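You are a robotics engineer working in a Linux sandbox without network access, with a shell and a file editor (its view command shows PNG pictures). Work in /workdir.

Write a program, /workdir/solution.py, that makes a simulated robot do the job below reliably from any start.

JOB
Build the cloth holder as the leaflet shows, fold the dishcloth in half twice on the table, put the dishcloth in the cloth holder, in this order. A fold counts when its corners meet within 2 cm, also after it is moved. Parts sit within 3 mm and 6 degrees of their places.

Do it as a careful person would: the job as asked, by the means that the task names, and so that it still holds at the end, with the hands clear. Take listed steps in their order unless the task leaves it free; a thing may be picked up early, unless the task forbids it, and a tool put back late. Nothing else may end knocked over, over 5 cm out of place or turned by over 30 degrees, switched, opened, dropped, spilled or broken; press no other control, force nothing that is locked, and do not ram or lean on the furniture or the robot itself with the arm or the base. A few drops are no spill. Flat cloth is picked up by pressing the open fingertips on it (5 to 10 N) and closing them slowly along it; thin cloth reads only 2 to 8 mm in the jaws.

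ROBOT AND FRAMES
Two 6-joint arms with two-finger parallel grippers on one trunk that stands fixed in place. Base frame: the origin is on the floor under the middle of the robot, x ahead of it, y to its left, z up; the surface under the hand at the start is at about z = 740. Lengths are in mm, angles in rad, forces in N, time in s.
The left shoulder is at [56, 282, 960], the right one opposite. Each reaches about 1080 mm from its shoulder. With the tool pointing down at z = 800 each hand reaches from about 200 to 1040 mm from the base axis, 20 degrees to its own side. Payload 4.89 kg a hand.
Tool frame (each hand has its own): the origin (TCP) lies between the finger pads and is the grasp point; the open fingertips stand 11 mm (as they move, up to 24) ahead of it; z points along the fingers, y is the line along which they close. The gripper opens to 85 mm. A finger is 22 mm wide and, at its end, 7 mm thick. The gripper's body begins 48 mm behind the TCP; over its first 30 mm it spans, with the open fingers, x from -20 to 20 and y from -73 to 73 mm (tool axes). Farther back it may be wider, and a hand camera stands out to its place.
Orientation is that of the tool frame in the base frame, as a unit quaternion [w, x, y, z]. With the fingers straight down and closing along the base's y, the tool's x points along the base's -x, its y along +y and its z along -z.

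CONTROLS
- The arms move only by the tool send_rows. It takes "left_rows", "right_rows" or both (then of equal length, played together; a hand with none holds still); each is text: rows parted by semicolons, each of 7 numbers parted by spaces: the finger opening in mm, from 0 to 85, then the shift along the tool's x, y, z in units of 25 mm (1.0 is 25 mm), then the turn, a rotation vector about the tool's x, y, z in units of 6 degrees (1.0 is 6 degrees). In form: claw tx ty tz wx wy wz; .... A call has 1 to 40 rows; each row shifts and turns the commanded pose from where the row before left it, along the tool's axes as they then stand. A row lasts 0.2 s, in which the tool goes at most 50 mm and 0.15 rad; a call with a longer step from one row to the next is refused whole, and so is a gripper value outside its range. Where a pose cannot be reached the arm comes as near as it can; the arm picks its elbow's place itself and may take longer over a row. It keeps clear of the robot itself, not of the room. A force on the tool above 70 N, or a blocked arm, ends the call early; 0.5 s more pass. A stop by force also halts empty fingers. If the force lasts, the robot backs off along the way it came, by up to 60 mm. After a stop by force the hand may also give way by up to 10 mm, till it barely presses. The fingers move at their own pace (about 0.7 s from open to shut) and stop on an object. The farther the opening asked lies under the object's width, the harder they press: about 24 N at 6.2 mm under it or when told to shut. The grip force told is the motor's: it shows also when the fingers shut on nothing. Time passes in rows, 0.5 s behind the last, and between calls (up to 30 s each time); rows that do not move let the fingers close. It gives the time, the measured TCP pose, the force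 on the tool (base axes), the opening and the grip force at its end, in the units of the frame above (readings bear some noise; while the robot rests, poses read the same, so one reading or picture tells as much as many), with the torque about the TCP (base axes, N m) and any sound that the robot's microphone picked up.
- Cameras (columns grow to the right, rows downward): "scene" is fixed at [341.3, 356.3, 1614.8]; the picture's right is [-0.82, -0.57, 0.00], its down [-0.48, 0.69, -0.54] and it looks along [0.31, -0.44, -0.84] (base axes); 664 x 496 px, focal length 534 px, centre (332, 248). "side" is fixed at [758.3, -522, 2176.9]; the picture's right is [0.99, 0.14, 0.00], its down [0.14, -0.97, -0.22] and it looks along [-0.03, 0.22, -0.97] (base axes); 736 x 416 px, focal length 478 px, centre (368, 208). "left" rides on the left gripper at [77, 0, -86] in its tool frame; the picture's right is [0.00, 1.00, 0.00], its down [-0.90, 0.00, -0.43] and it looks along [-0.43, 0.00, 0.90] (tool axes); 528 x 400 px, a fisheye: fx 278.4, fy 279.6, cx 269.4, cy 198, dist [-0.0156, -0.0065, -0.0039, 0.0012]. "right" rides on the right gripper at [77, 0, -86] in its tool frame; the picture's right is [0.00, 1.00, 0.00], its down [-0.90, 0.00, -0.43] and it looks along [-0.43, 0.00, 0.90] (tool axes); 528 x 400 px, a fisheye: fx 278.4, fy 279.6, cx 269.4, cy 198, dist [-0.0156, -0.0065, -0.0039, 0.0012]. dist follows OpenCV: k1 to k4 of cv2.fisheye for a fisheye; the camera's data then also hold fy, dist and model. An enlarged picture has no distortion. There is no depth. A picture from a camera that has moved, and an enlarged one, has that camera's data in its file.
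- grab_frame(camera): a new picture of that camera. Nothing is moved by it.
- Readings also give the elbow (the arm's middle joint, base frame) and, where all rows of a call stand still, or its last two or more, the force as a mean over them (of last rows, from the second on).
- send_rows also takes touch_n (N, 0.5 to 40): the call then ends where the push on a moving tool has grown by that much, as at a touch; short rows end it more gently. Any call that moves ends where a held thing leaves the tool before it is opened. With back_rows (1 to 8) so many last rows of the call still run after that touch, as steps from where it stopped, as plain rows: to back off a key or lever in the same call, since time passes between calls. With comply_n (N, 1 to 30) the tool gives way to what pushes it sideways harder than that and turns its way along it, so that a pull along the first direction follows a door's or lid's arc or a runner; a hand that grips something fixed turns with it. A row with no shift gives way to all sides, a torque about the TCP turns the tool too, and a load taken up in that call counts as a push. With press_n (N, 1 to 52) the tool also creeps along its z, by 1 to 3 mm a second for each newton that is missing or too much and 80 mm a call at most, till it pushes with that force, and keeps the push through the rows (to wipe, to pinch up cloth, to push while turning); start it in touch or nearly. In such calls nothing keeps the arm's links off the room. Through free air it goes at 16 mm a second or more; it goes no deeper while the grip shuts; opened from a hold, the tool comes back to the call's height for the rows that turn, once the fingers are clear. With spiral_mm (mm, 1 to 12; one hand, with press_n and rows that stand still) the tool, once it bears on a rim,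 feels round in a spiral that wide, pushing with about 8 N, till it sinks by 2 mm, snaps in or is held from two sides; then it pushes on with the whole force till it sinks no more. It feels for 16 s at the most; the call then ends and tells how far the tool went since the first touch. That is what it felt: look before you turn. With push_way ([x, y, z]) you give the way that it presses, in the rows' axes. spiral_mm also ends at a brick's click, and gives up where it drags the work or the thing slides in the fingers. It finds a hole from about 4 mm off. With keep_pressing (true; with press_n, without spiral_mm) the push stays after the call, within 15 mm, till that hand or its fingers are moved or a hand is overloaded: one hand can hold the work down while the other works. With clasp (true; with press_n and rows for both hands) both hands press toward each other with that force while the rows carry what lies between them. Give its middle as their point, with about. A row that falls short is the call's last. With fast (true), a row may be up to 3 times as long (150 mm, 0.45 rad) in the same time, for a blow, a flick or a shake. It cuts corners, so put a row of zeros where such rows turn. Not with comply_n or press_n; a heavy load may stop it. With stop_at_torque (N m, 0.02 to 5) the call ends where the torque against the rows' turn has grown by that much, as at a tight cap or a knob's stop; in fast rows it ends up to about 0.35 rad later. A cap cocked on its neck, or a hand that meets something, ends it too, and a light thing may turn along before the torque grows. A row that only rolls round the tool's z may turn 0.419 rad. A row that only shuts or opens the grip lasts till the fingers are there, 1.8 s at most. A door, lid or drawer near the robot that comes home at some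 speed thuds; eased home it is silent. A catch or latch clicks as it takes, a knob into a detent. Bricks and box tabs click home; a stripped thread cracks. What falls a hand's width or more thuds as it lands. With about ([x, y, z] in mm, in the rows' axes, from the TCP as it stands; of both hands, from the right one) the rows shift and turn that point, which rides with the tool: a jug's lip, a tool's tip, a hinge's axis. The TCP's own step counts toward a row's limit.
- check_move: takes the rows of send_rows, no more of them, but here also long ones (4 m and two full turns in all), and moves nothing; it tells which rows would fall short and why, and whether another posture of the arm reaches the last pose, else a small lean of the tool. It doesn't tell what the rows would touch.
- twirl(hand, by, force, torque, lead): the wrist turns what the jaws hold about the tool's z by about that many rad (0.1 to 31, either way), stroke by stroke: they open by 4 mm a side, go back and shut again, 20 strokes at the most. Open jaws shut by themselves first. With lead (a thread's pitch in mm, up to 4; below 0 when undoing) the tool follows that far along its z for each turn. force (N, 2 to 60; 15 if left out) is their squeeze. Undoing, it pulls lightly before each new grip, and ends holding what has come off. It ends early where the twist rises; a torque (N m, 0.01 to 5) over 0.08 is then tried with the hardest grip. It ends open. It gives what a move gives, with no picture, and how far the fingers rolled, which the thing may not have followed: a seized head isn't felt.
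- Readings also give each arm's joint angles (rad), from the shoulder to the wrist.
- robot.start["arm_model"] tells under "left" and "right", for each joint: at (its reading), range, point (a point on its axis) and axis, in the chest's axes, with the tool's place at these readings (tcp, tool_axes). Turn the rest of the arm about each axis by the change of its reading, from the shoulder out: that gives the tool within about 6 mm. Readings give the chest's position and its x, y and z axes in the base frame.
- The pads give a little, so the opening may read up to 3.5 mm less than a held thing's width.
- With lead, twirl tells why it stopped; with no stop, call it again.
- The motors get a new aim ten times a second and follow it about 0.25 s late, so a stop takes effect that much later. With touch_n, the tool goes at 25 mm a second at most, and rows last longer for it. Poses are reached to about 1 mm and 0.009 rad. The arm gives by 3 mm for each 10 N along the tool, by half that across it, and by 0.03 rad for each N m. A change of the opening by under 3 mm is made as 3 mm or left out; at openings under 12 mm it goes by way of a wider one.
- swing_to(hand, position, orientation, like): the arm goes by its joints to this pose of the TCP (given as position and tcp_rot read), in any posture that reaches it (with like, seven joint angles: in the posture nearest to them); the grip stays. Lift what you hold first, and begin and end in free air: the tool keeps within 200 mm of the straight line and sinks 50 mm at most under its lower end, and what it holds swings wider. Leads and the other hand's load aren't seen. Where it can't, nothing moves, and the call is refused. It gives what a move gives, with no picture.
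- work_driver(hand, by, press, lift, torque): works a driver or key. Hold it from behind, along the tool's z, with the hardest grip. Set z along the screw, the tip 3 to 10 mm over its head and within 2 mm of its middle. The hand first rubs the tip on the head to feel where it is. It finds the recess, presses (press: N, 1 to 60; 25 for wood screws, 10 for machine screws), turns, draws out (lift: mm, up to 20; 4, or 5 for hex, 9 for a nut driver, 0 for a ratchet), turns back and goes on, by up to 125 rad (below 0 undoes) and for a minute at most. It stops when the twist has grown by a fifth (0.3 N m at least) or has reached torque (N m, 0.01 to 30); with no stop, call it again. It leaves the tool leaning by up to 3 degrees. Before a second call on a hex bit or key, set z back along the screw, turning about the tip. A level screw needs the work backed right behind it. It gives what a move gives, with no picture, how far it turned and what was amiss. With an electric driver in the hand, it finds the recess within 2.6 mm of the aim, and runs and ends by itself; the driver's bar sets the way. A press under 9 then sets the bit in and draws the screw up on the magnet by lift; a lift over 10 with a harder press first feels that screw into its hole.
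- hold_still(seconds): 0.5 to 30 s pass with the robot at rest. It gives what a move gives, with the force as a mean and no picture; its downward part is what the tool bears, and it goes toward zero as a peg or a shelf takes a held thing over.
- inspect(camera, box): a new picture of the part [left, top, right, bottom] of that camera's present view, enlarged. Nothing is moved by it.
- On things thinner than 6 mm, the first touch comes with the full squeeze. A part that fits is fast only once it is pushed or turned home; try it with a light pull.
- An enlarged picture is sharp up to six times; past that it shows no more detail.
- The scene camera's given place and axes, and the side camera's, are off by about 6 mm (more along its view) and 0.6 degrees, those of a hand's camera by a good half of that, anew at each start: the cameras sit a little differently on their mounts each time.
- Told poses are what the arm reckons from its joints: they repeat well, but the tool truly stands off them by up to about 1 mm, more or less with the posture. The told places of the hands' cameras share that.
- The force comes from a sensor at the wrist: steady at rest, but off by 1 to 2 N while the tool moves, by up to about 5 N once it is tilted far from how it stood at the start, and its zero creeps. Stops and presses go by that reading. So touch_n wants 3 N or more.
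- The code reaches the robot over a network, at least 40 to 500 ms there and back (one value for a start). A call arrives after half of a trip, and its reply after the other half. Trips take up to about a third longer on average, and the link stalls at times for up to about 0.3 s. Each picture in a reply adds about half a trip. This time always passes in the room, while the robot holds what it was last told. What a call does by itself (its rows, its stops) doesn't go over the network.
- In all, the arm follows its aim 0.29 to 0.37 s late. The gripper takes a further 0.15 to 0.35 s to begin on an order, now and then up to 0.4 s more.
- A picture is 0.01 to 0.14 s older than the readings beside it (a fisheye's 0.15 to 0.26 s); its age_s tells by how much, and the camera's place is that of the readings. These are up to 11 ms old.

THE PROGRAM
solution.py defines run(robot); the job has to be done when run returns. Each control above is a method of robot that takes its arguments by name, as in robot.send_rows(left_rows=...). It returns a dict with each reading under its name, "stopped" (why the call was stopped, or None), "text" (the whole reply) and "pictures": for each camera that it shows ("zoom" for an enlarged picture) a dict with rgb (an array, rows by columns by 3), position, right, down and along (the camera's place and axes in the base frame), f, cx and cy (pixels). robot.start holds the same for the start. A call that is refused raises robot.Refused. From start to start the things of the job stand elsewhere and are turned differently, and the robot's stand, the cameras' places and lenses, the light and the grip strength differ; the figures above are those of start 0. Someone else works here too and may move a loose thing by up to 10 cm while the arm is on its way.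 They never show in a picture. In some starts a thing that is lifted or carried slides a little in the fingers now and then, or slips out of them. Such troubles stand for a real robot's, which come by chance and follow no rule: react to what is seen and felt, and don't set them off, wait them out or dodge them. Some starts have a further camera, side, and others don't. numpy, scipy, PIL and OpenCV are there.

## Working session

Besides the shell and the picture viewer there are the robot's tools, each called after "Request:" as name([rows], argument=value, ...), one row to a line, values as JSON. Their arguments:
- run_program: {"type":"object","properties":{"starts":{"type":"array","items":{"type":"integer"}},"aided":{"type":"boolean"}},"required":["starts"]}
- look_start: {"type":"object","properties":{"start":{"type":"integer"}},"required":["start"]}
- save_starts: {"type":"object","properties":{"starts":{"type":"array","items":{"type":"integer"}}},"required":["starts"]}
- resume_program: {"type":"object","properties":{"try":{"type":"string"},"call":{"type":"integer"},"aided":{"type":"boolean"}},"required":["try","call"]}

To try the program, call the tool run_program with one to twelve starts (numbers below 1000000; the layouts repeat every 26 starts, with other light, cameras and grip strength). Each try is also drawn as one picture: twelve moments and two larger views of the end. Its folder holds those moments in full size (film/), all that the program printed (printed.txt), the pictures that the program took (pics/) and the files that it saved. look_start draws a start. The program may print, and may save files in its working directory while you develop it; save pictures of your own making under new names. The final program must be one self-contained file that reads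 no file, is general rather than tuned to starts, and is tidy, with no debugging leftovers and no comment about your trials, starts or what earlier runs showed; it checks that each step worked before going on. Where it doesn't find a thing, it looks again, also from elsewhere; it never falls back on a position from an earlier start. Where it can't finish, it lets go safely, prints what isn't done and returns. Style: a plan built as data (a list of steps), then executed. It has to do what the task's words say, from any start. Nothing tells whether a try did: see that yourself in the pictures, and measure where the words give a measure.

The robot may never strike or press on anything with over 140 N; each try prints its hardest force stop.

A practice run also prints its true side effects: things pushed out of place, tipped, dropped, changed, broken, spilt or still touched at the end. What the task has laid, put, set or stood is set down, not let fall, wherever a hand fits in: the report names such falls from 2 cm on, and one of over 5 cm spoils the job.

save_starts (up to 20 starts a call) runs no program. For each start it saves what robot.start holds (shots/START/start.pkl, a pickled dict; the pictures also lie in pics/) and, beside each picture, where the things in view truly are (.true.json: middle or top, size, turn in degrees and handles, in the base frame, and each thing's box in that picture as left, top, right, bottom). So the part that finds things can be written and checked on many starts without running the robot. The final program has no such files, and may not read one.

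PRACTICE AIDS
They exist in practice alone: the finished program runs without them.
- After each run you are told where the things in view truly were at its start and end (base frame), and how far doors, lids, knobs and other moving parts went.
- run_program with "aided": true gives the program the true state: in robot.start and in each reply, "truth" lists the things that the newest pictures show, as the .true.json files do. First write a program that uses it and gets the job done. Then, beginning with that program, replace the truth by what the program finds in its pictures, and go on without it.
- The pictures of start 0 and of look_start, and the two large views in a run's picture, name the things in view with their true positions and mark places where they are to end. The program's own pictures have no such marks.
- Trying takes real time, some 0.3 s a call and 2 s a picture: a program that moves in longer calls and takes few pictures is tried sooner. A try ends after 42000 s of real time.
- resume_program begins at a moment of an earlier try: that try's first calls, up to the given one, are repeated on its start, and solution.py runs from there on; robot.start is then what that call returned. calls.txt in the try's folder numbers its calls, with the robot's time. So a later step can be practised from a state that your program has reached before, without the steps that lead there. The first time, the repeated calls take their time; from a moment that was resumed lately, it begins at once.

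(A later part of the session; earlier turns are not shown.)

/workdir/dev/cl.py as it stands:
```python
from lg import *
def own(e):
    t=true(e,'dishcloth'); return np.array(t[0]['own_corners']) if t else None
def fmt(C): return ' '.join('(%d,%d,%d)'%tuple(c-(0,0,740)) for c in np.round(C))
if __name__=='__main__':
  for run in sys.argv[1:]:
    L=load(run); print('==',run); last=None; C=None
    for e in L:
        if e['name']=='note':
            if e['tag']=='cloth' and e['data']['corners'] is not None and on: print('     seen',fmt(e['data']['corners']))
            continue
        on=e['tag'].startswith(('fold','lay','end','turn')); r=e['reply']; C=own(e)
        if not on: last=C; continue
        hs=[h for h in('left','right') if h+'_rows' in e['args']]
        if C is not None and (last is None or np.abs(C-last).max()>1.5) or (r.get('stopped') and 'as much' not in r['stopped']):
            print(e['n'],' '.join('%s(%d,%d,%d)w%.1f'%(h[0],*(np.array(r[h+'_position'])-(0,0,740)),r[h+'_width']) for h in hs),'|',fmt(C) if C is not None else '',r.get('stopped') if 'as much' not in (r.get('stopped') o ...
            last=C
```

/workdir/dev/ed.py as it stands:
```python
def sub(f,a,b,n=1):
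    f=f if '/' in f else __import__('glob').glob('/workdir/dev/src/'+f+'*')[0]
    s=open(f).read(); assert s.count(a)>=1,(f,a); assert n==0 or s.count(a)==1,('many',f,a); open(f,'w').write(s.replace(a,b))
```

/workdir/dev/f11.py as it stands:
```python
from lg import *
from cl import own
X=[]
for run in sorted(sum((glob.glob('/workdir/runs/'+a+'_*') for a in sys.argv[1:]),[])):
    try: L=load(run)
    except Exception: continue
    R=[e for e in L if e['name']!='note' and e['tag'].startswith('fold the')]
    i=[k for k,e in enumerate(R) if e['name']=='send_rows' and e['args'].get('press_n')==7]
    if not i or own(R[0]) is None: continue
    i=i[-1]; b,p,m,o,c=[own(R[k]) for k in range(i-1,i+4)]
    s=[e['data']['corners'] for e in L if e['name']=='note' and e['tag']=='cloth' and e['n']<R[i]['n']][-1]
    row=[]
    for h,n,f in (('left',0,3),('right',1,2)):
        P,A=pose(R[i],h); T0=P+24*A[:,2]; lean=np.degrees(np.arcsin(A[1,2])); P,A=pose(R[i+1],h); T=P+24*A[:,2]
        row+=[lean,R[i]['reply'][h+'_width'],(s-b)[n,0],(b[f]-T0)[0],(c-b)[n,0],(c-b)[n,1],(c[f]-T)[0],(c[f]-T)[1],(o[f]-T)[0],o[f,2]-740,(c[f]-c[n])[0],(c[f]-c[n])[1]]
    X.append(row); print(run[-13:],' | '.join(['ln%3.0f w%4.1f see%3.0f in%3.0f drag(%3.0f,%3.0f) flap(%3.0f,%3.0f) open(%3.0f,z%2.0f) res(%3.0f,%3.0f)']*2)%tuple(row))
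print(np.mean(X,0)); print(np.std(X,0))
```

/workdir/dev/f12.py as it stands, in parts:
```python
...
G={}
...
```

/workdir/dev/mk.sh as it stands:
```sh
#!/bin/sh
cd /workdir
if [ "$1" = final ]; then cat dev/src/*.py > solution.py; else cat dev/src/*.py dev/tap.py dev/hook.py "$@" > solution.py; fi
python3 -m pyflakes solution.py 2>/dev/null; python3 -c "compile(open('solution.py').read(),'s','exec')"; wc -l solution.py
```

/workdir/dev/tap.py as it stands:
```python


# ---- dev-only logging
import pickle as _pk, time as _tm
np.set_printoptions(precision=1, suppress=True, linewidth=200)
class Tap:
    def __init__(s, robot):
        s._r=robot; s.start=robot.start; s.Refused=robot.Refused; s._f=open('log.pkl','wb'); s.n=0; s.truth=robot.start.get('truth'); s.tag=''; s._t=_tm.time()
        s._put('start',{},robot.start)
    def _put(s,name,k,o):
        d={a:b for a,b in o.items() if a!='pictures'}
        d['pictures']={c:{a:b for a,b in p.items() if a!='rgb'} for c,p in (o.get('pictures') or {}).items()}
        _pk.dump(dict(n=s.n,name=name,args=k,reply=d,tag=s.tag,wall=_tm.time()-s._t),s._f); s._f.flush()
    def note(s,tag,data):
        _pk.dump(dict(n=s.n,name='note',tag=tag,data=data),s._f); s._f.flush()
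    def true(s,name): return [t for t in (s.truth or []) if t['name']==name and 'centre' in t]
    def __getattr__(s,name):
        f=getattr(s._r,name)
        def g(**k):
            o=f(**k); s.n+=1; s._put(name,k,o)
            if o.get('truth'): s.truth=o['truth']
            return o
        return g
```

Request:
run_program(starts=[1040,1041,1045,1046,1047,1051,1052,1054,1058,1061,1063,1064], aided=true)

```text
start 1040: the program ran to its end; ended at 954 s after 376 calls; force stops 0; side effects: none; picture: runs/072_start1040/film.png
truly, at the start (base frame, mm): cloth holder middle [757.0, 80.0, 754.0], turned -109.0 degrees; corner post middle [640.0, -364.0, 784.0], turned -89.0 degrees; corner post middle [700.0, -363.0, 784.0], turned -89.0 degrees; corner post middle [760.0, -362.0, 784.0], turned -89.0 degrees; corner post middle [820.0, -361.0, 784.0], turned -89.0 degrees; holder rail middle [686.0, -599.0, 754.0], turned 52.0 degrees; holder rail middle [732.0, -477.0, 757.0], turned -89.0 degrees; holder rail middle [731.0, -422.0, 757.0], turned -89.0 degrees; dishcloth middle [756.0, -130.0, 748.0], its own corners [[605.0, 18.0, 783.0], [600.0, -272.0, 745.0], [903.0, -279.0, 743.0], [896.0, 17.0, 743.0]], 99% lying open; table top [945.0, -140.0, 740.0], turned 90.0 degrees; cloth holder top [757.0, 80.0, 754.0], turned -109.0 degrees; rail board middle [732.0, -447.0, 750.0], turned -89.0 degrees
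truly, at the end (base frame, mm): cloth holder middle [739.0, 185.0, 754.0], turned -88.0 degrees; corner post middle [840.0, 292.0, 788.0], turned -88.0 degrees; corner post middle [632.0, 286.0, 788.0], turned -88.0 degrees; corner post middle [846.0, 85.0, 788.0], turned -89.0 degrees; corner post middle [638.0, 79.0, 788.0], turned -89.0 degrees; holder rail middle [843.0, 188.0, 815.0], turned 2.0 degrees; holder rail middle [742.0, 81.0, 801.0], turned -88.0 degrees; holder rail middle [737.0, 290.0, 801.0], turned -88.0 degrees; dishcloth middle [739.0, 173.0, 771.0], its own corners [[669.0, 114.0, 757.0], [663.0, 115.0, 773.0], [656.0, 116.0, 762.0], [665.0, 112.0, 762.0]], 25% lying open; table top [945.0, -140.0, 740.0], turned 90.0 degrees; cloth holder top [739.0, 185.0, 754.0], turned -88.0 degrees; rail board middle [732.0, -447.0, 750.0], turned -89.0 degrees
wall 1471

start 1041: the program ran to its end; ended at 734 s after 338 calls; force stops 0; side effects: none; picture: runs/072_start1041/film.png
truly, at the start (base frame, mm): cloth holder middle [753.0, 256.0, 754.0], turned -85.0 degrees; corner post middle [588.0, -252.0, 784.0], turned -92.0 degrees; corner post middle [648.0, -254.0, 784.0], turned -92.0 degrees; corner post middle [708.0, -256.0, 784.0], turned -92.0 degrees; corner post middle [768.0, -258.0, 784.0], turned -92.0 degrees; holder rail middle [672.0, -425.0, 757.0], turned -92.0 degrees; holder rail middle [674.0, -370.0, 757.0], turned -92.0 degrees; holder rail middle [676.0, -315.0, 757.0], turned -92.0 degrees; dishcloth middle [706.0, -31.0, 743.0], its own corners [[551.0, 127.0, 743.0], [548.0, -175.0, 745.0], [852.0, -183.0, 743.0], [854.0, 119.0, 743.0]], 100% lying open; table top [895.0, -40.0, 740.0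], turned 90.0 degrees; cloth holder top [753.0, 256.0, 754.0], turned -85.0 degrees; rail board middle [675.0, -340.0, 750.0], turned -92.0 degrees; cloth holder leaflet middle [1005.0, -75.0, 873.0], turned -90.0 degrees
truly, at the end (base frame, mm): cloth holder middle [729.0, 295.0, 754.0], turned -91.0 degrees; corner post middle [835.0, 397.0, 788.0], turned -101.0 degrees; corner post middle [627.0, 401.0, 788.0], turned -92.0 degrees; corner post middle [831.0, 189.0, 788.0], turned -93.0 degrees; corner post middle [623.0, 193.0, 788.0], turned -92.0 degrees; holder rail middle [833.0, 294.0, 815.0], turned 179.0 degrees; holder rail middle [727.0, 192.0, 801.0], turned -91.0 degrees; holder rail middle [731.0, 399.0, 801.0], turned -91.0 degrees; dishcloth middle [728.0, 287.0, 772.0], its own corners [[656.0, 230.0, 757.0], [653.0, 234.0, 776.0], [643.0, 231.0, 767.0], [647.0, 228.0, 762.0]], 26% lying open; table top [895.0, -40.0, 740.0], turned 90.0 degrees; cloth holder top [729.0, 295.0, 754.0], turned -91.0 degrees; red t-shirt middle [795.0, 666.0, 742.0], its own corners (two of the hem, then the upper outer ends) [[628.0, 435.0, 742.0], [961.0, 435.0, 742.0], [1047.0, 781.0, 743.0], [543.0, 781.0, 743.0]], the middle of its top edge [795.0, 869.0, 742.0], 100% lying open
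put on the back rail: a move was stopped in row 5 (left hand): the held thing left the tool; the commanded pose is now the measured one
wall 1155

start 1045: the program ran to its end; ended at 790 s after 326 calls; force stops 0; side effects: none; picture: runs/072_start1045/film.png
truly, at the start (base frame, mm): cloth holder middle [629.0, 216.0, 754.0], turned -74.0 degrees; corner post middle [555.0, -305.0, 784.0], turned -90.0 degrees; corner post middle [615.0, -305.0, 784.0], turned -90.0 degrees; corner post middle [675.0, -305.0, 784.0], turned -90.0 degrees; corner post middle [735.0, -305.0, 784.0], turned -90.0 degrees; holder rail middle [588.0, -518.0, 755.0], turned 59.0 degrees; holder rail middle [645.0, -420.0, 757.0], turned -90.0 degrees; holder rail middle [645.0, -365.0, 757.0], turned -90.0 degrees; dishcloth middle [655.0, -81.0, 743.0], its own corners [[497.0, 74.0, 743.0], [499.0, -225.0, 745.0], [802.0, -232.0, 743.0], [800.0, 70.0, 743.0]], 100% lying open; table top [845.0, -90.0, 740.0], turned 90.0 degrees; cloth holder top [629.0, 216.0, 754.0], turned -74.0 degrees; rail board middle [645.0, -390.0, 750.0], turned -90.0 degrees
truly, at the end (base frame, mm): cloth holder middle [680.0, 240.0, 754.0], turned -90.0 degrees; corner post middle [784.0, 343.0, 788.0], turned -90.0 degrees; corner post middle [577.0, 344.0, 788.0], turned -90.0 degrees; corner post middle [783.0, 135.0, 788.0], turned -90.0 degrees; corner post middle [576.0, 136.0, 788.0], turned -90.0 degrees; holder rail middle [783.0, 240.0, 815.0], turned 0.0 degrees; holder rail middle [679.0, 136.0, 801.0], turned -90.0 degrees; holder rail middle [681.0, 344.0, 801.0], turned -91.0 degrees; dishcloth middle [682.0, 234.0, 770.0], its own corners [[611.0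, 166.0, 757.0], [604.0, 179.0, 773.0], [595.0, 177.0, 763.0], [603.0, 171.0, 762.0]], 27% lying open; table top [845.0, -90.0, 740.0], turned 90.0 degrees; cloth holder top [680.0, 240.0, 754.0], turned -90.0 degrees; red t-shirt middle [745.0, 616.0, 742.0], its own corners (two of the hem, then the upper outer ends) [[578.0, 385.0, 742.0], [911.0, 385.0, 742.0], [997.0, 731.0, 743.0], [493.0, 731.0, 743.0]], the middle of its top edge [745.0, 819.0, 742.0], 100% lying open; rail board middle [645.0, -390.0, 750.0], turned -90.0 degrees
wall 1194

start 1046: the program ran to its end; ended at 855 s after 342 calls; force stops 0; side effects: none; picture: runs/072_start1046/film.png
truly, at the start (base frame, mm): cloth holder middle [657.0, 115.0, 754.0], turned -79.0 degrees; corner post middle [530.0, -303.0, 784.0], turned -91.0 degrees; corner post middle [590.0, -304.0, 784.0], turned -91.0 degrees; corner post middle [650.0, -305.0, 784.0], turned -91.0 degrees; corner post middle [710.0, -306.0, 784.0], turned -91.0 degrees; holder rail middle [559.0, -481.0, 757.0], turned 84.0 degrees; holder rail middle [618.0, -420.0, 757.0], turned -91.0 degrees; holder rail middle [619.0, -365.0, 757.0], turned -91.0 degrees; dishcloth middle [656.0, -79.0, 749.0], its own corners [[505.0, 72.0, 743.0], [498.0, -219.0, 745.0], [801.0, -230.0, 743.0], [803.0, 63.0, 770.0]], 100% lying open; table top [845.0, -90.0, 740.0], turned 90.0 degrees; cloth holder top [657.0, 115.0, 754.0], turned -79.0 degrees; rail board middle [619.0, -390.0, 750.0], turned -91.0 degrees; red t-shirt middle [745.0, 617.0, 742.0], its own corners (two of the hem, then the upper outer ends) [[578.0, 385.0, 742.0], [911.0, 385.0, 742.0], [997.0, 731.0, 743.0], [492.0, 731.0, 743.0]], the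 middle of its top edge [745.0, 819.0, 742.0], 100% lying open
truly, at the end (base frame, mm): cloth holder middle [680.0, 237.0, 754.0], turned -92.0 degrees; corner post middle [579.0, 344.0, 788.0], turned -91.0 degrees; corner post middle [786.0, 338.0, 788.0], turned -91.0 degrees; corner post middle [780.0, 130.0, 788.0], turned -91.0 degrees; corner post middle [573.0, 136.0, 788.0], turned -91.0 degrees; holder rail middle [783.0, 234.0, 815.0], turned -2.0 degrees; holder rail middle [677.0, 133.0, 801.0], turned -92.0 degrees; holder rail middle [682.0, 341.0, 801.0], turned -92.0 degrees; dishcloth middle [681.0, 229.0, 771.0], its own corners [[601.0, 172.0, 757.0], [603.0, 174.0, 774.0], [589.0, 176.0, 766.0], [598.0, 172.0, 762.0]], 26% lying open; table top [845.0, -90.0, 740.0], turned 90.0 degrees; cloth holder top [680.0, 237.0, 754.0], turned -92.0 degrees; red t-shirt middle [745.0, 617.0, 742.0], its own corners (two of the hem, then the upper outer ends) [[578.0, 385.0, 742.0], [911.0, 385.0, 742.0], [997.0, 731.0, 743.0], [492.0, 731.0, 743.0]], the middle of its top edge [745.0, 819.0, 742.0], 100% lying open; rail board middle [619.0, -390.0, 750.0], turned -91.0 degrees
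wall 1401

start 1047: the program ran to its end; ended at 875 s after 368 calls; force stops 0; side effects: none; picture: runs/072_start1047/film.png
truly, at the start (base frame, mm): cloth holder middle [769.0, 314.0, 755.0], turned -68.0 degrees; corner post middle [663.0, -203.0, 784.0], turned -93.0 degrees; corner post middle [723.0, -206.0, 784.0], turned -93.0 degrees; corner post middle [783.0, -209.0, 784.0], turned -93.0 degrees; corner post middle [843.0, -211.0, 784.0], turned -93.0 degrees; holder rail middle [720.0, -462.0, 753.0], turned -152.0 degrees; holder rail middle [747.0, -322.0, 757.0], turned -93.0 degrees; holder rail middle [731.0, -247.0, 757.0], turned -98.0 degrees; dishcloth middle [755.0, 19.0, 743.0], its own corners [[601.0, 178.0, 743.0], [598.0, -124.0, 745.0], [902.0, -133.0, 743.0], [902.0, 170.0, 743.0]], 100% lying open; table top [945.0, 10.0, 740.0], turned 90.0 degrees; cloth holder top [769.0, 314.0, 755.0], turned -68.0 degrees
truly, at the end (base frame, mm): cloth holder middle [715.0, 342.0, 754.0], turned -88.0 degrees; corner post middle [815.0, 450.0, 788.0], turned -93.0 degrees; corner post middle [607.0, 441.0, 788.0], turned -99.0 degrees; corner post middle [823.0, 242.0, 788.0], turned -101.0 degrees; corner post middle [615.0, 233.0, 788.0], turned -95.0 degrees; holder rail middle [819.0, 345.0, 815.0], turned -177.0 degrees; holder rail middle [720.0, 238.0, 801.0], turned -88.0 degrees; holder rail middle [712.0, 446.0, 801.0], turned 92.0 degrees; dishcloth middle [719.0, 331.0, 771.0], its own corners [[647.0, 268.0, 757.0], [644.0, 274.0, 774.0], [633.0, 272.0, 765.0], [640.0, 269.0, 762.0]], 26% lying open; table top [945.0, 10.0, 740.0], turned 90.0 degrees; cloth holder top [715.0, 342.0, 754.0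], turned -88.0 degrees
put on the left rail: a move was stopped in row 6 (right hand): the held thing left the tool; the commanded pose is now the measured one
put on the right rail: the rail was moved
put on the back rail: a move was stopped in row 11 (right hand): the held thing left the tool; the commanded pose is now the measured one
wall 1388

start 1051: the program ran to its end; ended at 729 s after 335 calls; force stops 0; side effects: none; picture: runs/072_start1051/film.png
truly, at the start (base frame, mm): cloth holder middle [700.0, 239.0, 754.0], turned -93.0 degrees; corner post middle [538.0, -259.0, 784.0], turned -89.0 degrees; corner post middle [598.0, -258.0, 784.0], turned -89.0 degrees; corner post middle [658.0, -257.0, 784.0], turned -89.0 degrees; corner post middle [718.0, -256.0, 784.0], turned -89.0 degrees; holder rail middle [595.0, -498.0, 747.0], turned 74.0 degrees; holder rail middle [630.0, -372.0, 757.0], turned -89.0 degrees; holder rail middle [629.0, -317.0, 757.0], turned -89.0 degrees; dishcloth middle [656.0, -31.0, 743.0], its own corners [[501.0, 128.0, 743.0], [498.0, -174.0, 745.0], [802.0, -183.0, 743.0], [803.0, 115.0, 758.0]], 100% lying open; table top [845.0, -40.0, 740.0], turned 90.0 degrees; cloth holder top [700.0, 239.0, 754.0], turned -93.0 degrees; rail board middle [629.0, -342.0, 750.0], turned -89.0 degrees
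truly, at the end (base frame, mm): cloth holder middle [686.0, 296.0, 754.0], turned -88.0 degrees; corner post middle [578.0, 396.0, 788.0], turned -89.0 degrees; corner post middle [785.0, 404.0, 788.0], turned -89.0 degrees; corner post middle [795.0, 197.0, 788.0], turned -88.0 degrees; corner post middle [587.0, 188.0, 788.0], turned -79.0 degrees; holder rail middle [790.0, 301.0, 815.0], turned 3.0 degrees; holder rail middle [691.0, 192.0, 801.0], turned -87.0 degrees; holder rail middle [682.0, 400.0, 801.0], turned -88.0 degrees; dishcloth middle [685.0, 287.0, 771.0], its own corners [[619.0, 219.0, 757.0], [608.0, 231.0, 773.0], [601.0, 225.0, 765.0], [611.0, 221.0, 762.0]], 26% lying open; table top [845.0, -40.0, 740.0], turned 90.0 degrees; cloth holder top [686.0, 296.0, 754.0], turned -88.0 degrees; red t-shirt middle [745.0, 667.0, 742.0], its own corners (two of the hem, then the upper outer ends) [[578.0, 435.0, 742.0], [911.0, 435.0, 742.0], [997.0, 781.0, 743.0], [492.0, 781.0, 743.0]], the middle of its top edge [745.0, 869.0, 742.0], 100% lying open
put on the right rail: a move was stopped in row 9 (right hand): the held thing left the tool; the commanded pose is now the measured one
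wall 1220

start 1052: the program ran to its end; ended at 785 s after 340 calls; force stops 0; side effects: none; picture: runs/072_start1052/film.png
truly, at the start (base frame, mm): cloth holder middle [681.0, 98.0, 754.0], turned -103.0 degrees; corner post middle [605.0, -355.0, 784.0], turned -90.0 degrees; corner post middle [665.0, -355.0, 784.0], turned -90.0 degrees; corner post middle [725.0, -355.0, 784.0], turned -90.0 degrees; corner post middle [785.0, -355.0, 784.0], turned -90.0 degrees; holder rail middle [667.0, -594.0, 752.0], turned 110.0 degrees; holder rail middle [695.0, -470.0, 757.0], turned -90.0 degrees; holder rail middle [695.0, -415.0, 757.0], turned -90.0 degrees; dishcloth middle [706.0, -130.0, 747.0], its own corners [[556.0, 19.0, 781.0], [549.0, -272.0, 745.0], [853.0, -280.0, 743.0], [839.0, 22.0, 743.0]], 100% lying open; table top [895.0, -140.0, 740.0], turned 90.0 degrees; cloth holder top [681.0, 98.0, 754.0], turned -103.0 degrees; rail board middle [695.0, -440.0, 750.0], turned -90.0 degrees
truly, at the end (base frame, mm): cloth holder middle [730.0, 190.0, 754.0], turned -89.0 degrees; corner post middle [625.0, 292.0, 788.0], turned -89.0 degrees; corner post middle [833.0, 296.0, 788.0], turned -90.0 degrees; corner post middle [836.0, 88.0, 788.0], turned -89.0 degrees; corner post middle [628.0, 84.0, 788.0], turned -88.0 degrees; holder rail middle [834.0, 192.0, 815.0], turned 1.0 degrees; holder rail middle [732.0, 86.0, 801.0], turned -89.0 degrees; holder rail middle [729.0, 294.0, 801.0], turned -89.0 degrees; dishcloth middle [731.0, 181.0, 772.0], its own corners [[661.0, 123.0, 757.0], [657.0, 122.0, 777.0], [647.0, 123.0, 762.0], [655.0, 118.0, 761.0]], 26% lying open; table top [895.0, -140.0, 740.0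], turned 90.0 degrees; cloth holder top [730.0, 190.0, 754.0], turned -89.0 degrees; rail board middle [695.0, -439.0, 750.0], turned -90.0 degrees; red t-shirt middle [795.0, 567.0, 742.0], its own corners (two of the hem, then the upper outer ends) [[628.0, 335.0, 742.0], [961.0, 335.0, 742.0], [1047.0, 681.0, 743.0], [542.0, 681.0, 743.0]], the middle of its top edge [795.0, 769.0, 742.0], 100% lying open
wall 1283

start 1054: the program ran to its end; ended at 1065 s after 408 calls; force stops 0; side effects: none; picture: runs/072_start1054/film.png
truly, at the start (base frame, mm): cloth holder middle [607.0, 98.0, 754.0], turned -84.0 degrees; corner post middle [555.0, -405.0, 784.0], turned -90.0 degrees; corner post middle [615.0, -405.0, 784.0], turned -90.0 degrees; corner post middle [675.0, -405.0, 784.0], turned -90.0 degrees; corner post middle [735.0, -405.0, 784.0], turned -90.0 degrees; holder rail middle [635.0, -653.0, 752.0], turned -114.0 degrees; holder rail middle [645.0, -520.0, 757.0], turned -90.0 degrees; holder rail middle [645.0, -465.0, 757.0], turned -90.0 degrees; dishcloth middle [655.0, -179.0, 743.0], its own corners [[502.0, -25.0, 757.0], [497.0, -321.0, 745.0], [800.0, -332.0, 743.0], [803.0, -30.0, 743.0]], 100% lying open; table top [845.0, -190.0, 740.0], turned 90.0 degrees; cloth holder top [607.0, 98.0, 754.0], turned -84.0 degrees; rail board middle [645.0, -490.0, 750.0], turned -90.0 degrees; red t-shirt middle [745.0, 516.0, 742.0], its own corners (two of the hem, then the upper outer ends) [[578.0, 285.0, 742.0], [911.0, 285.0, 742.0], [997.0, 631.0, 743.0], [493.0, 631.0, 743.0]], the middle of its top edge [745.0, 719.0, 742.0], 100% lying open; cloth holder leaflet middle [977.0, -221.0, 873.0], turned -69.0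 degrees
truly, at the end (base frame, mm): cloth holder middle [675.0, 141.0, 754.0], turned -91.0 degrees; corner post middle [782.0, 242.0, 788.0], turned -90.0 degrees; corner post middle [569.0, 39.0, 788.0], turned -142.0 degrees; corner post middle [573.0, 247.0, 788.0], turned -90.0 degrees; corner post middle [777.0, 34.0, 788.0], turned -90.0 degrees; holder rail middle [779.0, 139.0, 815.0], turned 179.0 degrees; holder rail middle [673.0, 37.0, 801.0], turned -91.0 degrees; holder rail middle [677.0, 245.0, 801.0], turned -91.0 degrees; dishcloth middle [678.0, 132.0, 770.0], its own corners [[605.0, 67.0, 757.0], [599.0, 79.0, 774.0], [589.0, 75.0, 763.0], [598.0, 71.0, 761.0]], 26% lying open; table top [845.0, -190.0, 740.0], turned 90.0 degrees; cloth holder top [675.0, 141.0, 754.0], turned -91.0 degrees; rail board middle [645.0, -490.0, 750.0], turned -90.0 degrees; red t-shirt middle [745.0, 516.0, 742.0], its own corners (two of the hem, then the upper outer ends) [[578.0, 285.0, 742.0], [911.0, 285.0, 742.0], [997.0, 631.0, 743.0], [493.0, 631.0, 743.0]], the middle of its top edge [745.0, 719.0, 742.0], 100% lying open
set the front left post: a move was stopped in row 7 (right hand): the held thing left the tool; the commanded pose is now the measured one
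put on the right rail: a move was stopped in row 6 (left hand): the held thing left the tool; the commanded pose is now the measured one
wall 1774

start 1058: the program ran to its end; ended at 759 s after 329 calls; force stops 0; side effects: none; picture: runs/072_start1058/film.png
truly, at the start (base frame, mm): cloth holder middle [639.0, 103.0, 755.0], turned -107.0 degrees; corner post middle [555.0, -405.0, 784.0], turned -90.0 degrees; corner post middle [615.0, -405.0, 784.0], turned -90.0 degrees; corner post middle [675.0, -405.0, 784.0], turned -90.0 degrees; corner post middle [735.0, -405.0, 784.0], turned -90.0 degrees; holder rail middle [634.0, -672.0, 747.0], turned -57.0 degrees; holder rail middle [645.0, -520.0, 757.0], turned -90.0 degrees; holder rail middle [645.0, -465.0, 757.0], turned -90.0 degrees; dishcloth middle [657.0, -180.0, 743.0], its own corners [[506.0, -21.0, 743.0], [499.0, -323.0, 745.0], [801.0, -332.0, 743.0], [804.0, -30.0, 743.0]], 100% lying open; table top [845.0, -190.0, 740.0], turned 90.0 degrees; cloth holder top [639.0, 103.0, 755.0], turned -107.0 degrees; rail board middle [645.0, -490.0, 750.0], turned -90.0 degrees
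truly, at the end (base frame, mm): cloth holder middle [674.0, 137.0, 754.0], turned -91.0 degrees; corner post middle [779.0, 239.0, 788.0], turned -101.0 degrees; corner post middle [571.0, 242.0, 788.0], turned -90.0 degrees; corner post middle [777.0, 31.0, 788.0], turned -90.0 degrees; corner post middle [568.0, 34.0, 788.0], turned -90.0 degrees; holder rail middle [778.0, 135.0, 815.0], turned 179.0 degrees; holder rail middle [673.0, 32.0, 801.0], turned -91.0 degrees; holder rail middle [675.0, 241.0, 801.0], turned -91.0 degrees; dishcloth middle [672.0, 132.0, 771.0], its own corners [[595.0, 79.0, 757.0], [598.0, 73.0, 774.0], [584.0, 73.0, 766.0], [587.0, 76.0, 761.0]], 26% lying open; table top [845.0, -190.0, 740.0], turned 90.0 degrees; cloth holder top [674.0, 137.0, 754.0], turned -91.0 degrees; rail board middle [645.0, -490.0, 750.0], turned -90.0 degrees; red t-shirt middle [745.0, 516.0, 742.0], its own corners (two of the hem, then the upper outer ends) [[578.0, 285.0, 742.0], [911.0, 285.0, 742.0], [997.0, 631.0, 743.0], [493.0, 631.0, 743.0]], the middle of its top edge [745.0, 719.0, 742.0], 100% lying open
wall 1266

start 1061: the program ran to its end; ended at 677 s after 315 calls; force stops 0; side effects: none; picture: runs/072_start1061/film.png
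truly, at the start (base frame, mm): cloth holder middle [696.0, 200.0, 754.0], turned -66.0 degrees; corner post middle [605.0, -205.0, 784.0], turned -90.0 degrees; corner post middle [665.0, -205.0, 784.0], turned -90.0 degrees; corner post middle [725.0, -205.0, 784.0], turned -90.0 degrees; corner post middle [785.0, -205.0, 784.0], turned -90.0 degrees; holder rail middle [695.0, -375.0, 757.0], turned -90.0 degrees; holder rail middle [695.0, -320.0, 757.0], turned -90.0 degrees; holder rail middle [543.0, -283.0, 747.0], turned -1.0 degrees; dishcloth middle [706.0, 20.0, 749.0], its own corners [[553.0, 174.0, 748.0], [548.0, -118.0, 745.0], [850.0, -131.0, 743.0], [852.0, 162.0, 779.0]], 100% lying open; table top [895.0, 10.0, 740.0], turned 90.0 degrees; cloth holder top [696.0, 200.0, 754.0], turned -66.0 degrees; rail board middle [695.0, -290.0, 750.0], turned -90.0 degrees
truly, at the end (base frame, mm): cloth holder middle [708.0, 338.0, 754.0], turned -91.0 degrees; corner post middle [814.0, 439.0, 788.0], turned -90.0 degrees; corner post middle [606.0, 444.0, 788.0], turned -90.0 degrees; corner post middle [809.0, 231.0, 788.0], turned -90.0 degrees; corner post middle [601.0, 236.0, 788.0], turned -90.0 degrees; holder rail middle [812.0, 336.0, 815.0], turned 179.0 degrees; holder rail middle [706.0, 233.0, 801.0], turned -92.0 degrees; holder rail middle [711.0, 442.0, 801.0], turned 89.0 degrees; dishcloth middle [710.0, 330.0, 772.0], its own corners [[633.0, 277.0, 757.0], [631.0, 276.0, 774.0], [621.0, 275.0, 767.0], [626.0, 277.0, 762.0]], 25% lying open; table top [895.0, 10.0, 740.0], turned 90.0 degrees; cloth holder top [708.0, 338.0, 754.0], turned -91.0 degrees; red t-shirt middle [795.0, 716.0, 742.0], its own corners (two of the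 hem, then the upper outer ends) [[628.0, 485.0, 742.0], [961.0, 485.0, 742.0], [1047.0, 831.0, 743.0], [543.0, 831.0, 743.0]], the middle of its top edge [795.0, 919.0, 742.0], 100% lying open
wall 1214

start 1063: the program ran to its end; ended at 732 s after 323 calls; force stops 0; side effects: none; picture: runs/072_start1063/film.png
truly, at the start (base frame, mm): cloth holder middle [680.0, 167.0, 754.0], turned -72.0 degrees; corner post middle [555.0, -255.0, 784.0], turned -90.0 degrees; corner post middle [615.0, -255.0, 784.0], turned -90.0 degrees; corner post middle [675.0, -255.0, 784.0], turned -90.0 degrees; corner post middle [735.0, -255.0, 784.0], turned -90.0 degrees; holder rail middle [584.0, -484.0, 747.0], turned -89.0 degrees; holder rail middle [645.0, -370.0, 757.0], turned -90.0 degrees; holder rail middle [645.0, -315.0, 757.0], turned -90.0 degrees; dishcloth middle [656.0, -30.0, 748.0], its own corners [[508.0, 126.0, 743.0], [498.0, -170.0, 745.0], [800.0, -181.0, 743.0], [799.0, 114.0, 775.0]], 100% lying open; table top [845.0, -40.0, 740.0], turned 90.0 degrees; cloth holder top [680.0, 167.0, 754.0], turned -72.0 degrees; rail board middle [645.0, -340.0, 750.0], turned -90.0 degrees
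truly, at the end (base frame, mm): cloth holder middle [674.0, 286.0, 754.0], turned -93.0 degrees; corner post middle [783.0, 385.0, 788.0], turned -90.0 degrees; corner post middle [575.0, 395.0, 788.0], turned -89.0 degrees; corner post middle [772.0, 177.0, 788.0], turned -90.0 degrees; corner post middle [564.0, 187.0, 788.0], turned -91.0 degrees; holder rail middle [778.0, 281.0, 815.0], turned 177.0 degrees; holder rail middle [668.0, 182.0, 801.0], turned -93.0 degrees; holder rail middle [679.0, 390.0, 801.0], turned -93.0 degrees; dishcloth middle [679.0, 279.0, 771.0], its own corners [[602.0, 225.0, 757.0], [594.0, 227.0, 773.0], [590.0, 227.0, 767.0], [596.0, 227.0, 762.0]], 25% lying open; table top [845.0, -40.0, 740.0], turned 90.0 degrees; cloth holder top [674.0, 286.0, 754.0], turned -93.0 degrees; red t-shirt middle [745.0, 666.0, 742.0], its own corners (two of the hem, then the upper outer ends) [[578.0, 435.0, 742.0], [911.0, 435.0, 742.0], [997.0, 781.0, 743.0], [493.0, 781.0, 743.0]], the middle of its top edge [745.0, 869.0, 742.0], 100% lying open
wall 1210

start 1064: the program ran to its end; ended at 809 s after 318 calls; force stops 0; side effects: none; picture: runs/072_start1064/film.png
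truly, at the start (base frame, mm): cloth holder middle [776.0, 119.0, 754.0], turned -91.0 degrees; corner post middle [590.0, -413.0, 784.0], turned -87.0 degrees; corner post middle [650.0, -410.0, 784.0], turned -87.0 degrees; corner post middle [710.0, -407.0, 784.0], turned -87.0 degrees; corner post middle [770.0, -404.0, 784.0], turned -87.0 degrees; holder rail middle [603.0, -600.0, 757.0], turned -68.0 degrees; holder rail middle [686.0, -523.0, 757.0], turned -87.0 degrees; holder rail middle [683.0, -468.0, 757.0], turned -87.0 degrees; dishcloth middle [706.0, -181.0, 743.0], its own corners [[551.0, -22.0, 743.0], [548.0, -324.0, 745.0], [852.0, -333.0, 743.0], [854.0, -31.0, 743.0]], 100% lying open; table top [895.0, -190.0, 740.0], turned 90.0 degrees; cloth holder top [776.0, 119.0, 754.0], turned -91.0 degrees; rail board middle [684.0, -493.0, 750.0], turned -87.0 degrees; red t-shirt middle [795.0, 517.0, 742.0], its own corners (two of the hem, then the upper outer ends) [[628.0, 285.0, 742.0], [961.0, 285.0, 742.0], [1047.0, 631.0, 743.0], [542.0, 631.0, 743.0]], the middle of its top edge [795.0, 719.0, 742.0], 100% lying open
truly, at the end (base frame, mm): cloth holder middle [714.0, 142.0, 754.0], turned -89.0 degrees; corner post middle [609.0, 245.0, 788.0], turned -86.0 degrees; corner post middle [817.0, 247.0, 788.0], turned -86.0 degrees; corner post middle [820.0, 40.0, 788.0], turned -86.0 degrees; corner post middle [612.0, 37.0, 788.0], turned -87.0 degrees; holder rail middle [819.0, 144.0, 815.0], turned -179.0 degrees; holder rail middle [715.0, 39.0, 801.0], turned -89.0 degrees; holder rail middle [713.0, 246.0, 801.0], turned -89.0 degrees; dishcloth middle [716.0, 134.0, 770.0], its own corners [[647.0, 66.0, 757.0], [641.0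, 77.0, 774.0], [633.0, 74.0, 763.0], [640.0, 69.0, 762.0]], 26% lying open; table top [895.0, -190.0, 740.0], turned 90.0 degrees; cloth holder top [714.0, 142.0, 754.0], turned -89.0 degrees; rail board middle [684.0, -493.0, 750.0], turned -87.0 degrees
wall 1201
```

```bash
cd /workdir/dev; python f11.py 072; python f12.py 072
```

```text
072_start1040 ln -0 w12.5 see -3 in 11 drag( 19,  3) flap(-31, 22) open(-22,z37) res( -2, -1) | ln  0 w 7.9 see -3 in 15 drag( 18,  3) flap(-53,-28) open( 12,z27) res( -3, 10)
072_start1041 ln -0 w 7.6 see -3 in 15 drag( 15,  1) flap(-31, 22) open(-23,z31) res(  2,  1) | ln  0 w 7.1 see -1 in 14 drag( 21,  0) flap(-56,-30) open( 24,z21) res( -7, 10)
072_start1045 ln  0 w 7.0 see -1 in 11 drag( 17,  0) flap(-27, 22) open(-20,z31) res(  6,  4) | ln  0 w 8.2 see -2 in 15 drag( 22,  0) flap(-54,-25) open( 10,z25) res( -6, 16)
072_start1046 ln  0 w 6.8 see -1 in 10 drag( 20,  2) flap(-28, 21) open(-21,z30) res(  2, -1) | ln  0 w 7.6 see -1 in 13 drag( 19,  2) flap(-53,-29) open( 10,z25) res(  0, 11)
072_start1047 ln  0 w 7.3 see -1 in 13 drag( 18,  1) flap(-29, 23) open(-22,z31) res(  3,  3) | ln  0 w 6.8 see -1 in 13 drag( 21,  0) flap(-53,-28) open( 11,z24) res( -3, 15)
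072_start1051 ln -0 w 7.1 see  1 in 12 drag( 19,  1) flap(-29, 25) open(-22,z32) res(  4,  5) | ln  0 w 6.4 see -2 in 15 drag( 19,  0) flap(-57,-27) open( 16,z21) res( -6, 15)
072_start1052 ln  0 w 7.3 see -2 in 12 drag( 19,  3) flap(-29, 22) open(-21,z33) res(  0,  0) | ln -0 w 7.5 see -2 in 17 drag( 18,  1) flap(-54,-27) open( 11,z25) res( -2, 13)
072_start1054 ln  0 w 7.6 see -2 in 14 drag( 15,  1) flap(-30, 21) open(-22,z32) res(  4,  4) | ln -0 w 6.8 see -4 in 16 drag( 20,  1) flap(-54,-28) open( 10,z26) res( -8, 14)
072_start1058 ln -0 w 4.0 see -3 in 10 drag( 20,  1) flap(-28, 22) open(-19,z34) res( -1,  0) | ln  0 w 7.2 see -1 in 14 drag( 20,  2) flap(-52,-26) open( 10,z26) res( -2, 12)
072_start1061 ln -0 w 6.8 see -1 in 13 drag( 17,  3) flap(-29, 23) open(-21,z33) res(  3,  1) | ln  0 w 7.2 see -1 in 13 drag( 19,  1) flap(-52,-30) open( 17,z21) res( -1, 12)
072_start1063 ln -1 w 8.4 see -3 in 15 drag( 14,  4) flap(-32, 23) open( -9,z36) res(  2, -1) | ln  0 w 6.8 see -0 in 12 drag( 25,  5) flap(-48,-20) open(  3,z34) res( -1, 16)
072_start1064 ln -0 w 4.0 see -1 in 10 drag( 18,  1) flap(-28, 21) open(-22,z29) res(  5,  3) | ln  0 w 6.4 see -3 in 16 drag( 20,  2) flap(-53,-27) open( 10,z25) res( -4, 14)
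[ -0.1   7.2  -1.6  12.1  17.6   1.8 -29.3  22.4 -20.4  32.4   2.3   1.5   0.1   7.2  -1.8  14.3  20.2   1.4 -53.3 -26.8  12.   25.   -3.6  13.2]
[0.3 2.1 1.1 1.7 1.9 1.2 1.4 1.1 3.6 2.3 2.3 2.1 0.2 0.5 1.1 1.5 1.9 1.4 2.2 2.6 4.8 3.4 2.5 2.1]
turn -1.0
072t1040 L( -2, -1) R( -3, 10) | b( -1,  3) 3( -4,  1) t(  9,  7) | b( -1,  2) 3( -5,  2) t(  8,  8) | b(  4,  1) 3( -4,  2) t(  2,  6) | b(  4,  2) 3( -9,  4) t( -2,  3) max 14 14  8 13
072t1041 L(  2,  1) R( -7, 10) | b(  1, -0) 3( -3,  2) t(  8, 11) | b(  2, -1) 3( -3,  2) t(  8, 12) | b(  3, -1) 3( -3,  2) t(  9, 11) | b(  9,  2) 3( -4,  3) t(  6,  6) max 14 15 15 13
072t1045 L(  6,  4) R( -6, 16) | b(  3, -5) 3( -7,  3) t(  1, 10) | b(  4, -6) 3( -8,  3) t(  1, 10) | b(  4, -6) 3( -7,  4) t(  2, 10) | b(  8, -5) 3( -8,  6) t(  1,  8) max 15 16 16 19
072t1046 L(  2, -1) R(  0, 11) | b( -2, -1) 3( -6,  3) t(  6,  8) | b( -1, -2) 3( -7,  2) t(  6,  6) | b(  0, -2) 3( -6,  3) t(  7,  5) | b(  3,  0) 3( -9,  4) t(  5,  2) max 13 14 13 14
072t1047 L(  3,  3) R( -3, 15) | b(  2, -2) 3( -5,  3) t(  5,  9) | b(  3, -3) 3( -6,  2) t(  4, 10) | b(  3, -3) 3( -5,  3) t(  5,  9) | b(  7, -1) 3( -7,  3) t(  4,  5) max 12 13 12 15
072t1051 L(  4,  5) R( -6, 15) | b(  4, -3) 3( -9,  3) t( -0, 12) | b(  5, -4) 3( -9,  2) t( -1, 11) | b(  5, -4) 3( -9,  3) t(  0, 12) | b(  8, -2) 3(-10,  4) t( -3, 10) max 16 16 17 19
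072t1052 L(  0,  0) R( -2, 13) | b(  1, -0) 3( -4,  5) t(  8,  9) | b(  1, -1) 3( -5,  3) t(  7,  9) | b(  1, -1) 3( -5,  4) t(  7,  8) | b(  6,  5) 3( -8,  5) t(  2,  4) max 13 13 13 14
072t1054 L(  4,  4) R( -8, 14) | b(  4, -3) 3( -5,  1) t(  5,  9) | b(  5, -5) 3( -6,  0) t(  2, 10) | b(  4, -5) 3( -6,  2) t(  3, 10) | b(  7, -4) 3( -9,  4) t(  1,  8) max 13 15 15 18
072t1058 L( -1,  0) R( -2, 12) | b( -1,  1) 3( -3, -1) t(  9,  5) | b(  0,  0) 3( -4, -1) t( 10,  4) | b(  1,  0) 3( -4,  0) t(  9,  3) | b(  8,  3) 3( -3, -3) t( 11, -3) max 13 15 13 14
072t1061 L(  3,  1) R( -1, 12) | b(  1, -2) 3( -3, -3) t(  8,  4) | b(  2, -4) 3( -4, -2) t(  7,  3) | b(  2, -3) 3( -5, -1) t(  7,  3) | b(  7,  0) 3( -5, -2) t(  5, -1) max 13 12 13 12
072t1063 L(  2, -1) R( -1, 16) | b(  1, -1) 3( -4, -2) t(  1,  5) | b(  4, -2) 3( -4, -1) t(  2,  4) | b(  4, -3) 3( -4, -1) t(  3,  3) | b(  6, -2) 3( -6,  0) t( -2,  0) max  9  8  8 12
072t1064 L(  5,  3) R( -4, 14) | b(  2, -3) 3( -6,  4) t(  2, 10) | b(  3, -5) 3( -7,  2) t(  1, 10) | b(  3, -4) 3( -7,  4) t(  2, 10) | b(  7, -3) 3( -7,  5) t(  1,  8) max 13 15 14 16
mean     L(  2,  2) R( -4, 13) | b(  1, -1) 3( -5,  2) t(  5,  8) | b(  2, -3) 3( -6,  1) t(  5,  8) | b(  3, -3) 3( -5,  2) t(  5,  8) | b(  7, -0) 3( -7,  3) t(  2,  4) max 13 14 13 15
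sd       L(  2,  2) R(  2,  2) | b(  2,  2) 3(  2,  2) t(  3,  2) | b(  2,  2) 3(  2,  2) t(  3,  3) | b(  1,  2) 3(  2,  2) t(  3,  3) | b(  2,  3) 3(  2,  3) t(  4,  4) max  2  2  3  2
```

```bash
cd /workdir/dev; cat > f15.py <<'EOF'
import sys,io,contextlib; sys.argv=['x','063','067','069','070','072']
with contextlib.redirect_stdout(io.StringIO()): exec(open('f12.py').read())
P={'063':(50,-22),'067':(50,-22),'069':(50,-22),'070':(48,-22),'072':(51,-20)}
D=[]
for s,rows in G.items():
    for n,r in rows:
        S=r[4:28].reshape(4,3,2).copy()
        if s>0: S[1:,2]-=(4,-5); S[1:,1]-=(2.5,-1)
        D.append((np.array(P[n[:3]]),S,r[:4]))
out=[]
for lx in (48,49,50,51):
 for ly in (-23,-22,-21,-20):
  for ax in (-2,-1,0,1,2):
   for ay in (-3,-2,-1,0,1):
    W=[]
    for p,S,f1 in D:
        dx,dy=(lx,ly)-p; T=S.copy()
        T[:,0]+=(dy,-dx); T[3,0,0]-=.3*dy; T[:,2,0]-=dy
        T[:,1:]+=(ax,ay); T=np.concatenate([T,np.zeros((4,1,2))],1)
        m=np.linalg.norm(T[:,:,None]-T[:,None],axis=-1).max((1,2))
        W.append(max(m[:3].mean(),m[3]))
    W=np.array(W); out.append((np.exp((W-20)/1.5).mean(),lx,ly,ax,ay,W.mean(),np.sort(W)[-4:].round(0)))
for o in sorted(out,key=lambda o:o[0])[:10]: print(o)
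EOF
python f15.py
```

```text
(np.float64(0.05975282699788099), 51, -21, 2, -1, np.float64(14.048130598474161), array([18., 19., 19., 19.]))
(np.float64(0.06063433223437421), 50, -21, 2, 0, np.float64(14.075210000195243), array([18., 19., 19., 19.]))
(np.float64(0.06412971475224206), 51, -21, 2, 0, np.float64(14.203729923063745), array([17., 18., 19., 20.]))
(np.float64(0.06452849207713995), 49, -21, 2, 1, np.float64(14.189691711020059), array([18., 19., 19., 19.]))
(np.float64(0.06499683720150584), 51, -20, 2, -1, np.float64(13.93802549307813), array([18., 18., 18., 20.]))
(np.float64(0.06521487820138716), 50, -20, 2, -1, np.float64(13.962992071682296), array([18., 18., 19., 20.]))
(np.float64(0.06523822186559192), 51, -20, 2, -2, np.float64(13.958707290269013), array([18., 18., 19., 20.]))
(np.float64(0.06568006115212065), 50, -20, 2, 0, np.float64(13.975196760129961), array([18., 18., 18., 20.]))
(np.float64(0.06591118253833646), 49, -20, 2, 0, np.float64(14.001931300642784), array([18., 18., 19., 20.]))
(np.float64(0.06667255446727804), 50, -21, 2, 1, np.float64(14.27873795713723), array([17., 18., 19., 20.]))
```

```bash
cd /workdir/dev; python - <<'EOF'
from ed import sub
sub('e_',"(51, -20, 17), 'right'","(50, -21, 17), 'right'")
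sub('e_',"(-36, -74, 9)","(-38, -73, 9)")
EOF
rm -rf src_072; cp -r src src_072; cd ..; dev/mk.sh final; grep -n -i "truth\|start[0-9 ]\|pickle\|open(\|debug\|trial\|earlier run" solution.py | head; grep -n "print(" solution.py; awk 'length>120' solution.py | wc -l
python - <<'EOF'
import ast,re
s=open('/workdir/solution.py').read(); t=ast.parse(s)
names=[n.name for n in ast.walk(t) if isinstance(n,(ast.FunctionDef,ast.ClassDef))]+[x.id for n in t.body if isinstance(n,ast.Assign) for g in n.targets for x in ast.walk(g) if isinstance(x,ast.Name)]
print('unused:',[n for n in names if len(re.findall(r'\b'+n+r'\b',s))<2 and not n.startswith('__')])
EOF
```

```text
1513 solution.py
209:        start = at_height(here, max(here[2], height))
216:        return [(start, here_axes), ((start + end) / 2, halfway), (end, axes), (position, axes)]
309:    angles = start + sweep * (np.arange(count) + 0.5) / count
443:        start = np.append(np.zeros(6 * len(parts)), [] if mount is None else mount / mount_play)
856:    start = bench.socket(corner) + 26.5 * UP
858:    arms.travel('left', start + 65 * UP, pointing_down(yaw), claw=52)
1367:        start = position + tip_ahead(0) * axes[:, 2]
1369:        arcs[hand] = [by_tips(start + (end - start) * (1 - np.cos(a)) / 2 + 85 * np.sin(a) * UP,
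1500:            print('%s: %s' % (name, trouble))
1504:            print('letting go: %s' % trouble)
1512:            print('Not done: ' + '; '.join(name for name, *_ in PLAN[index:]))
0
unused: []
```

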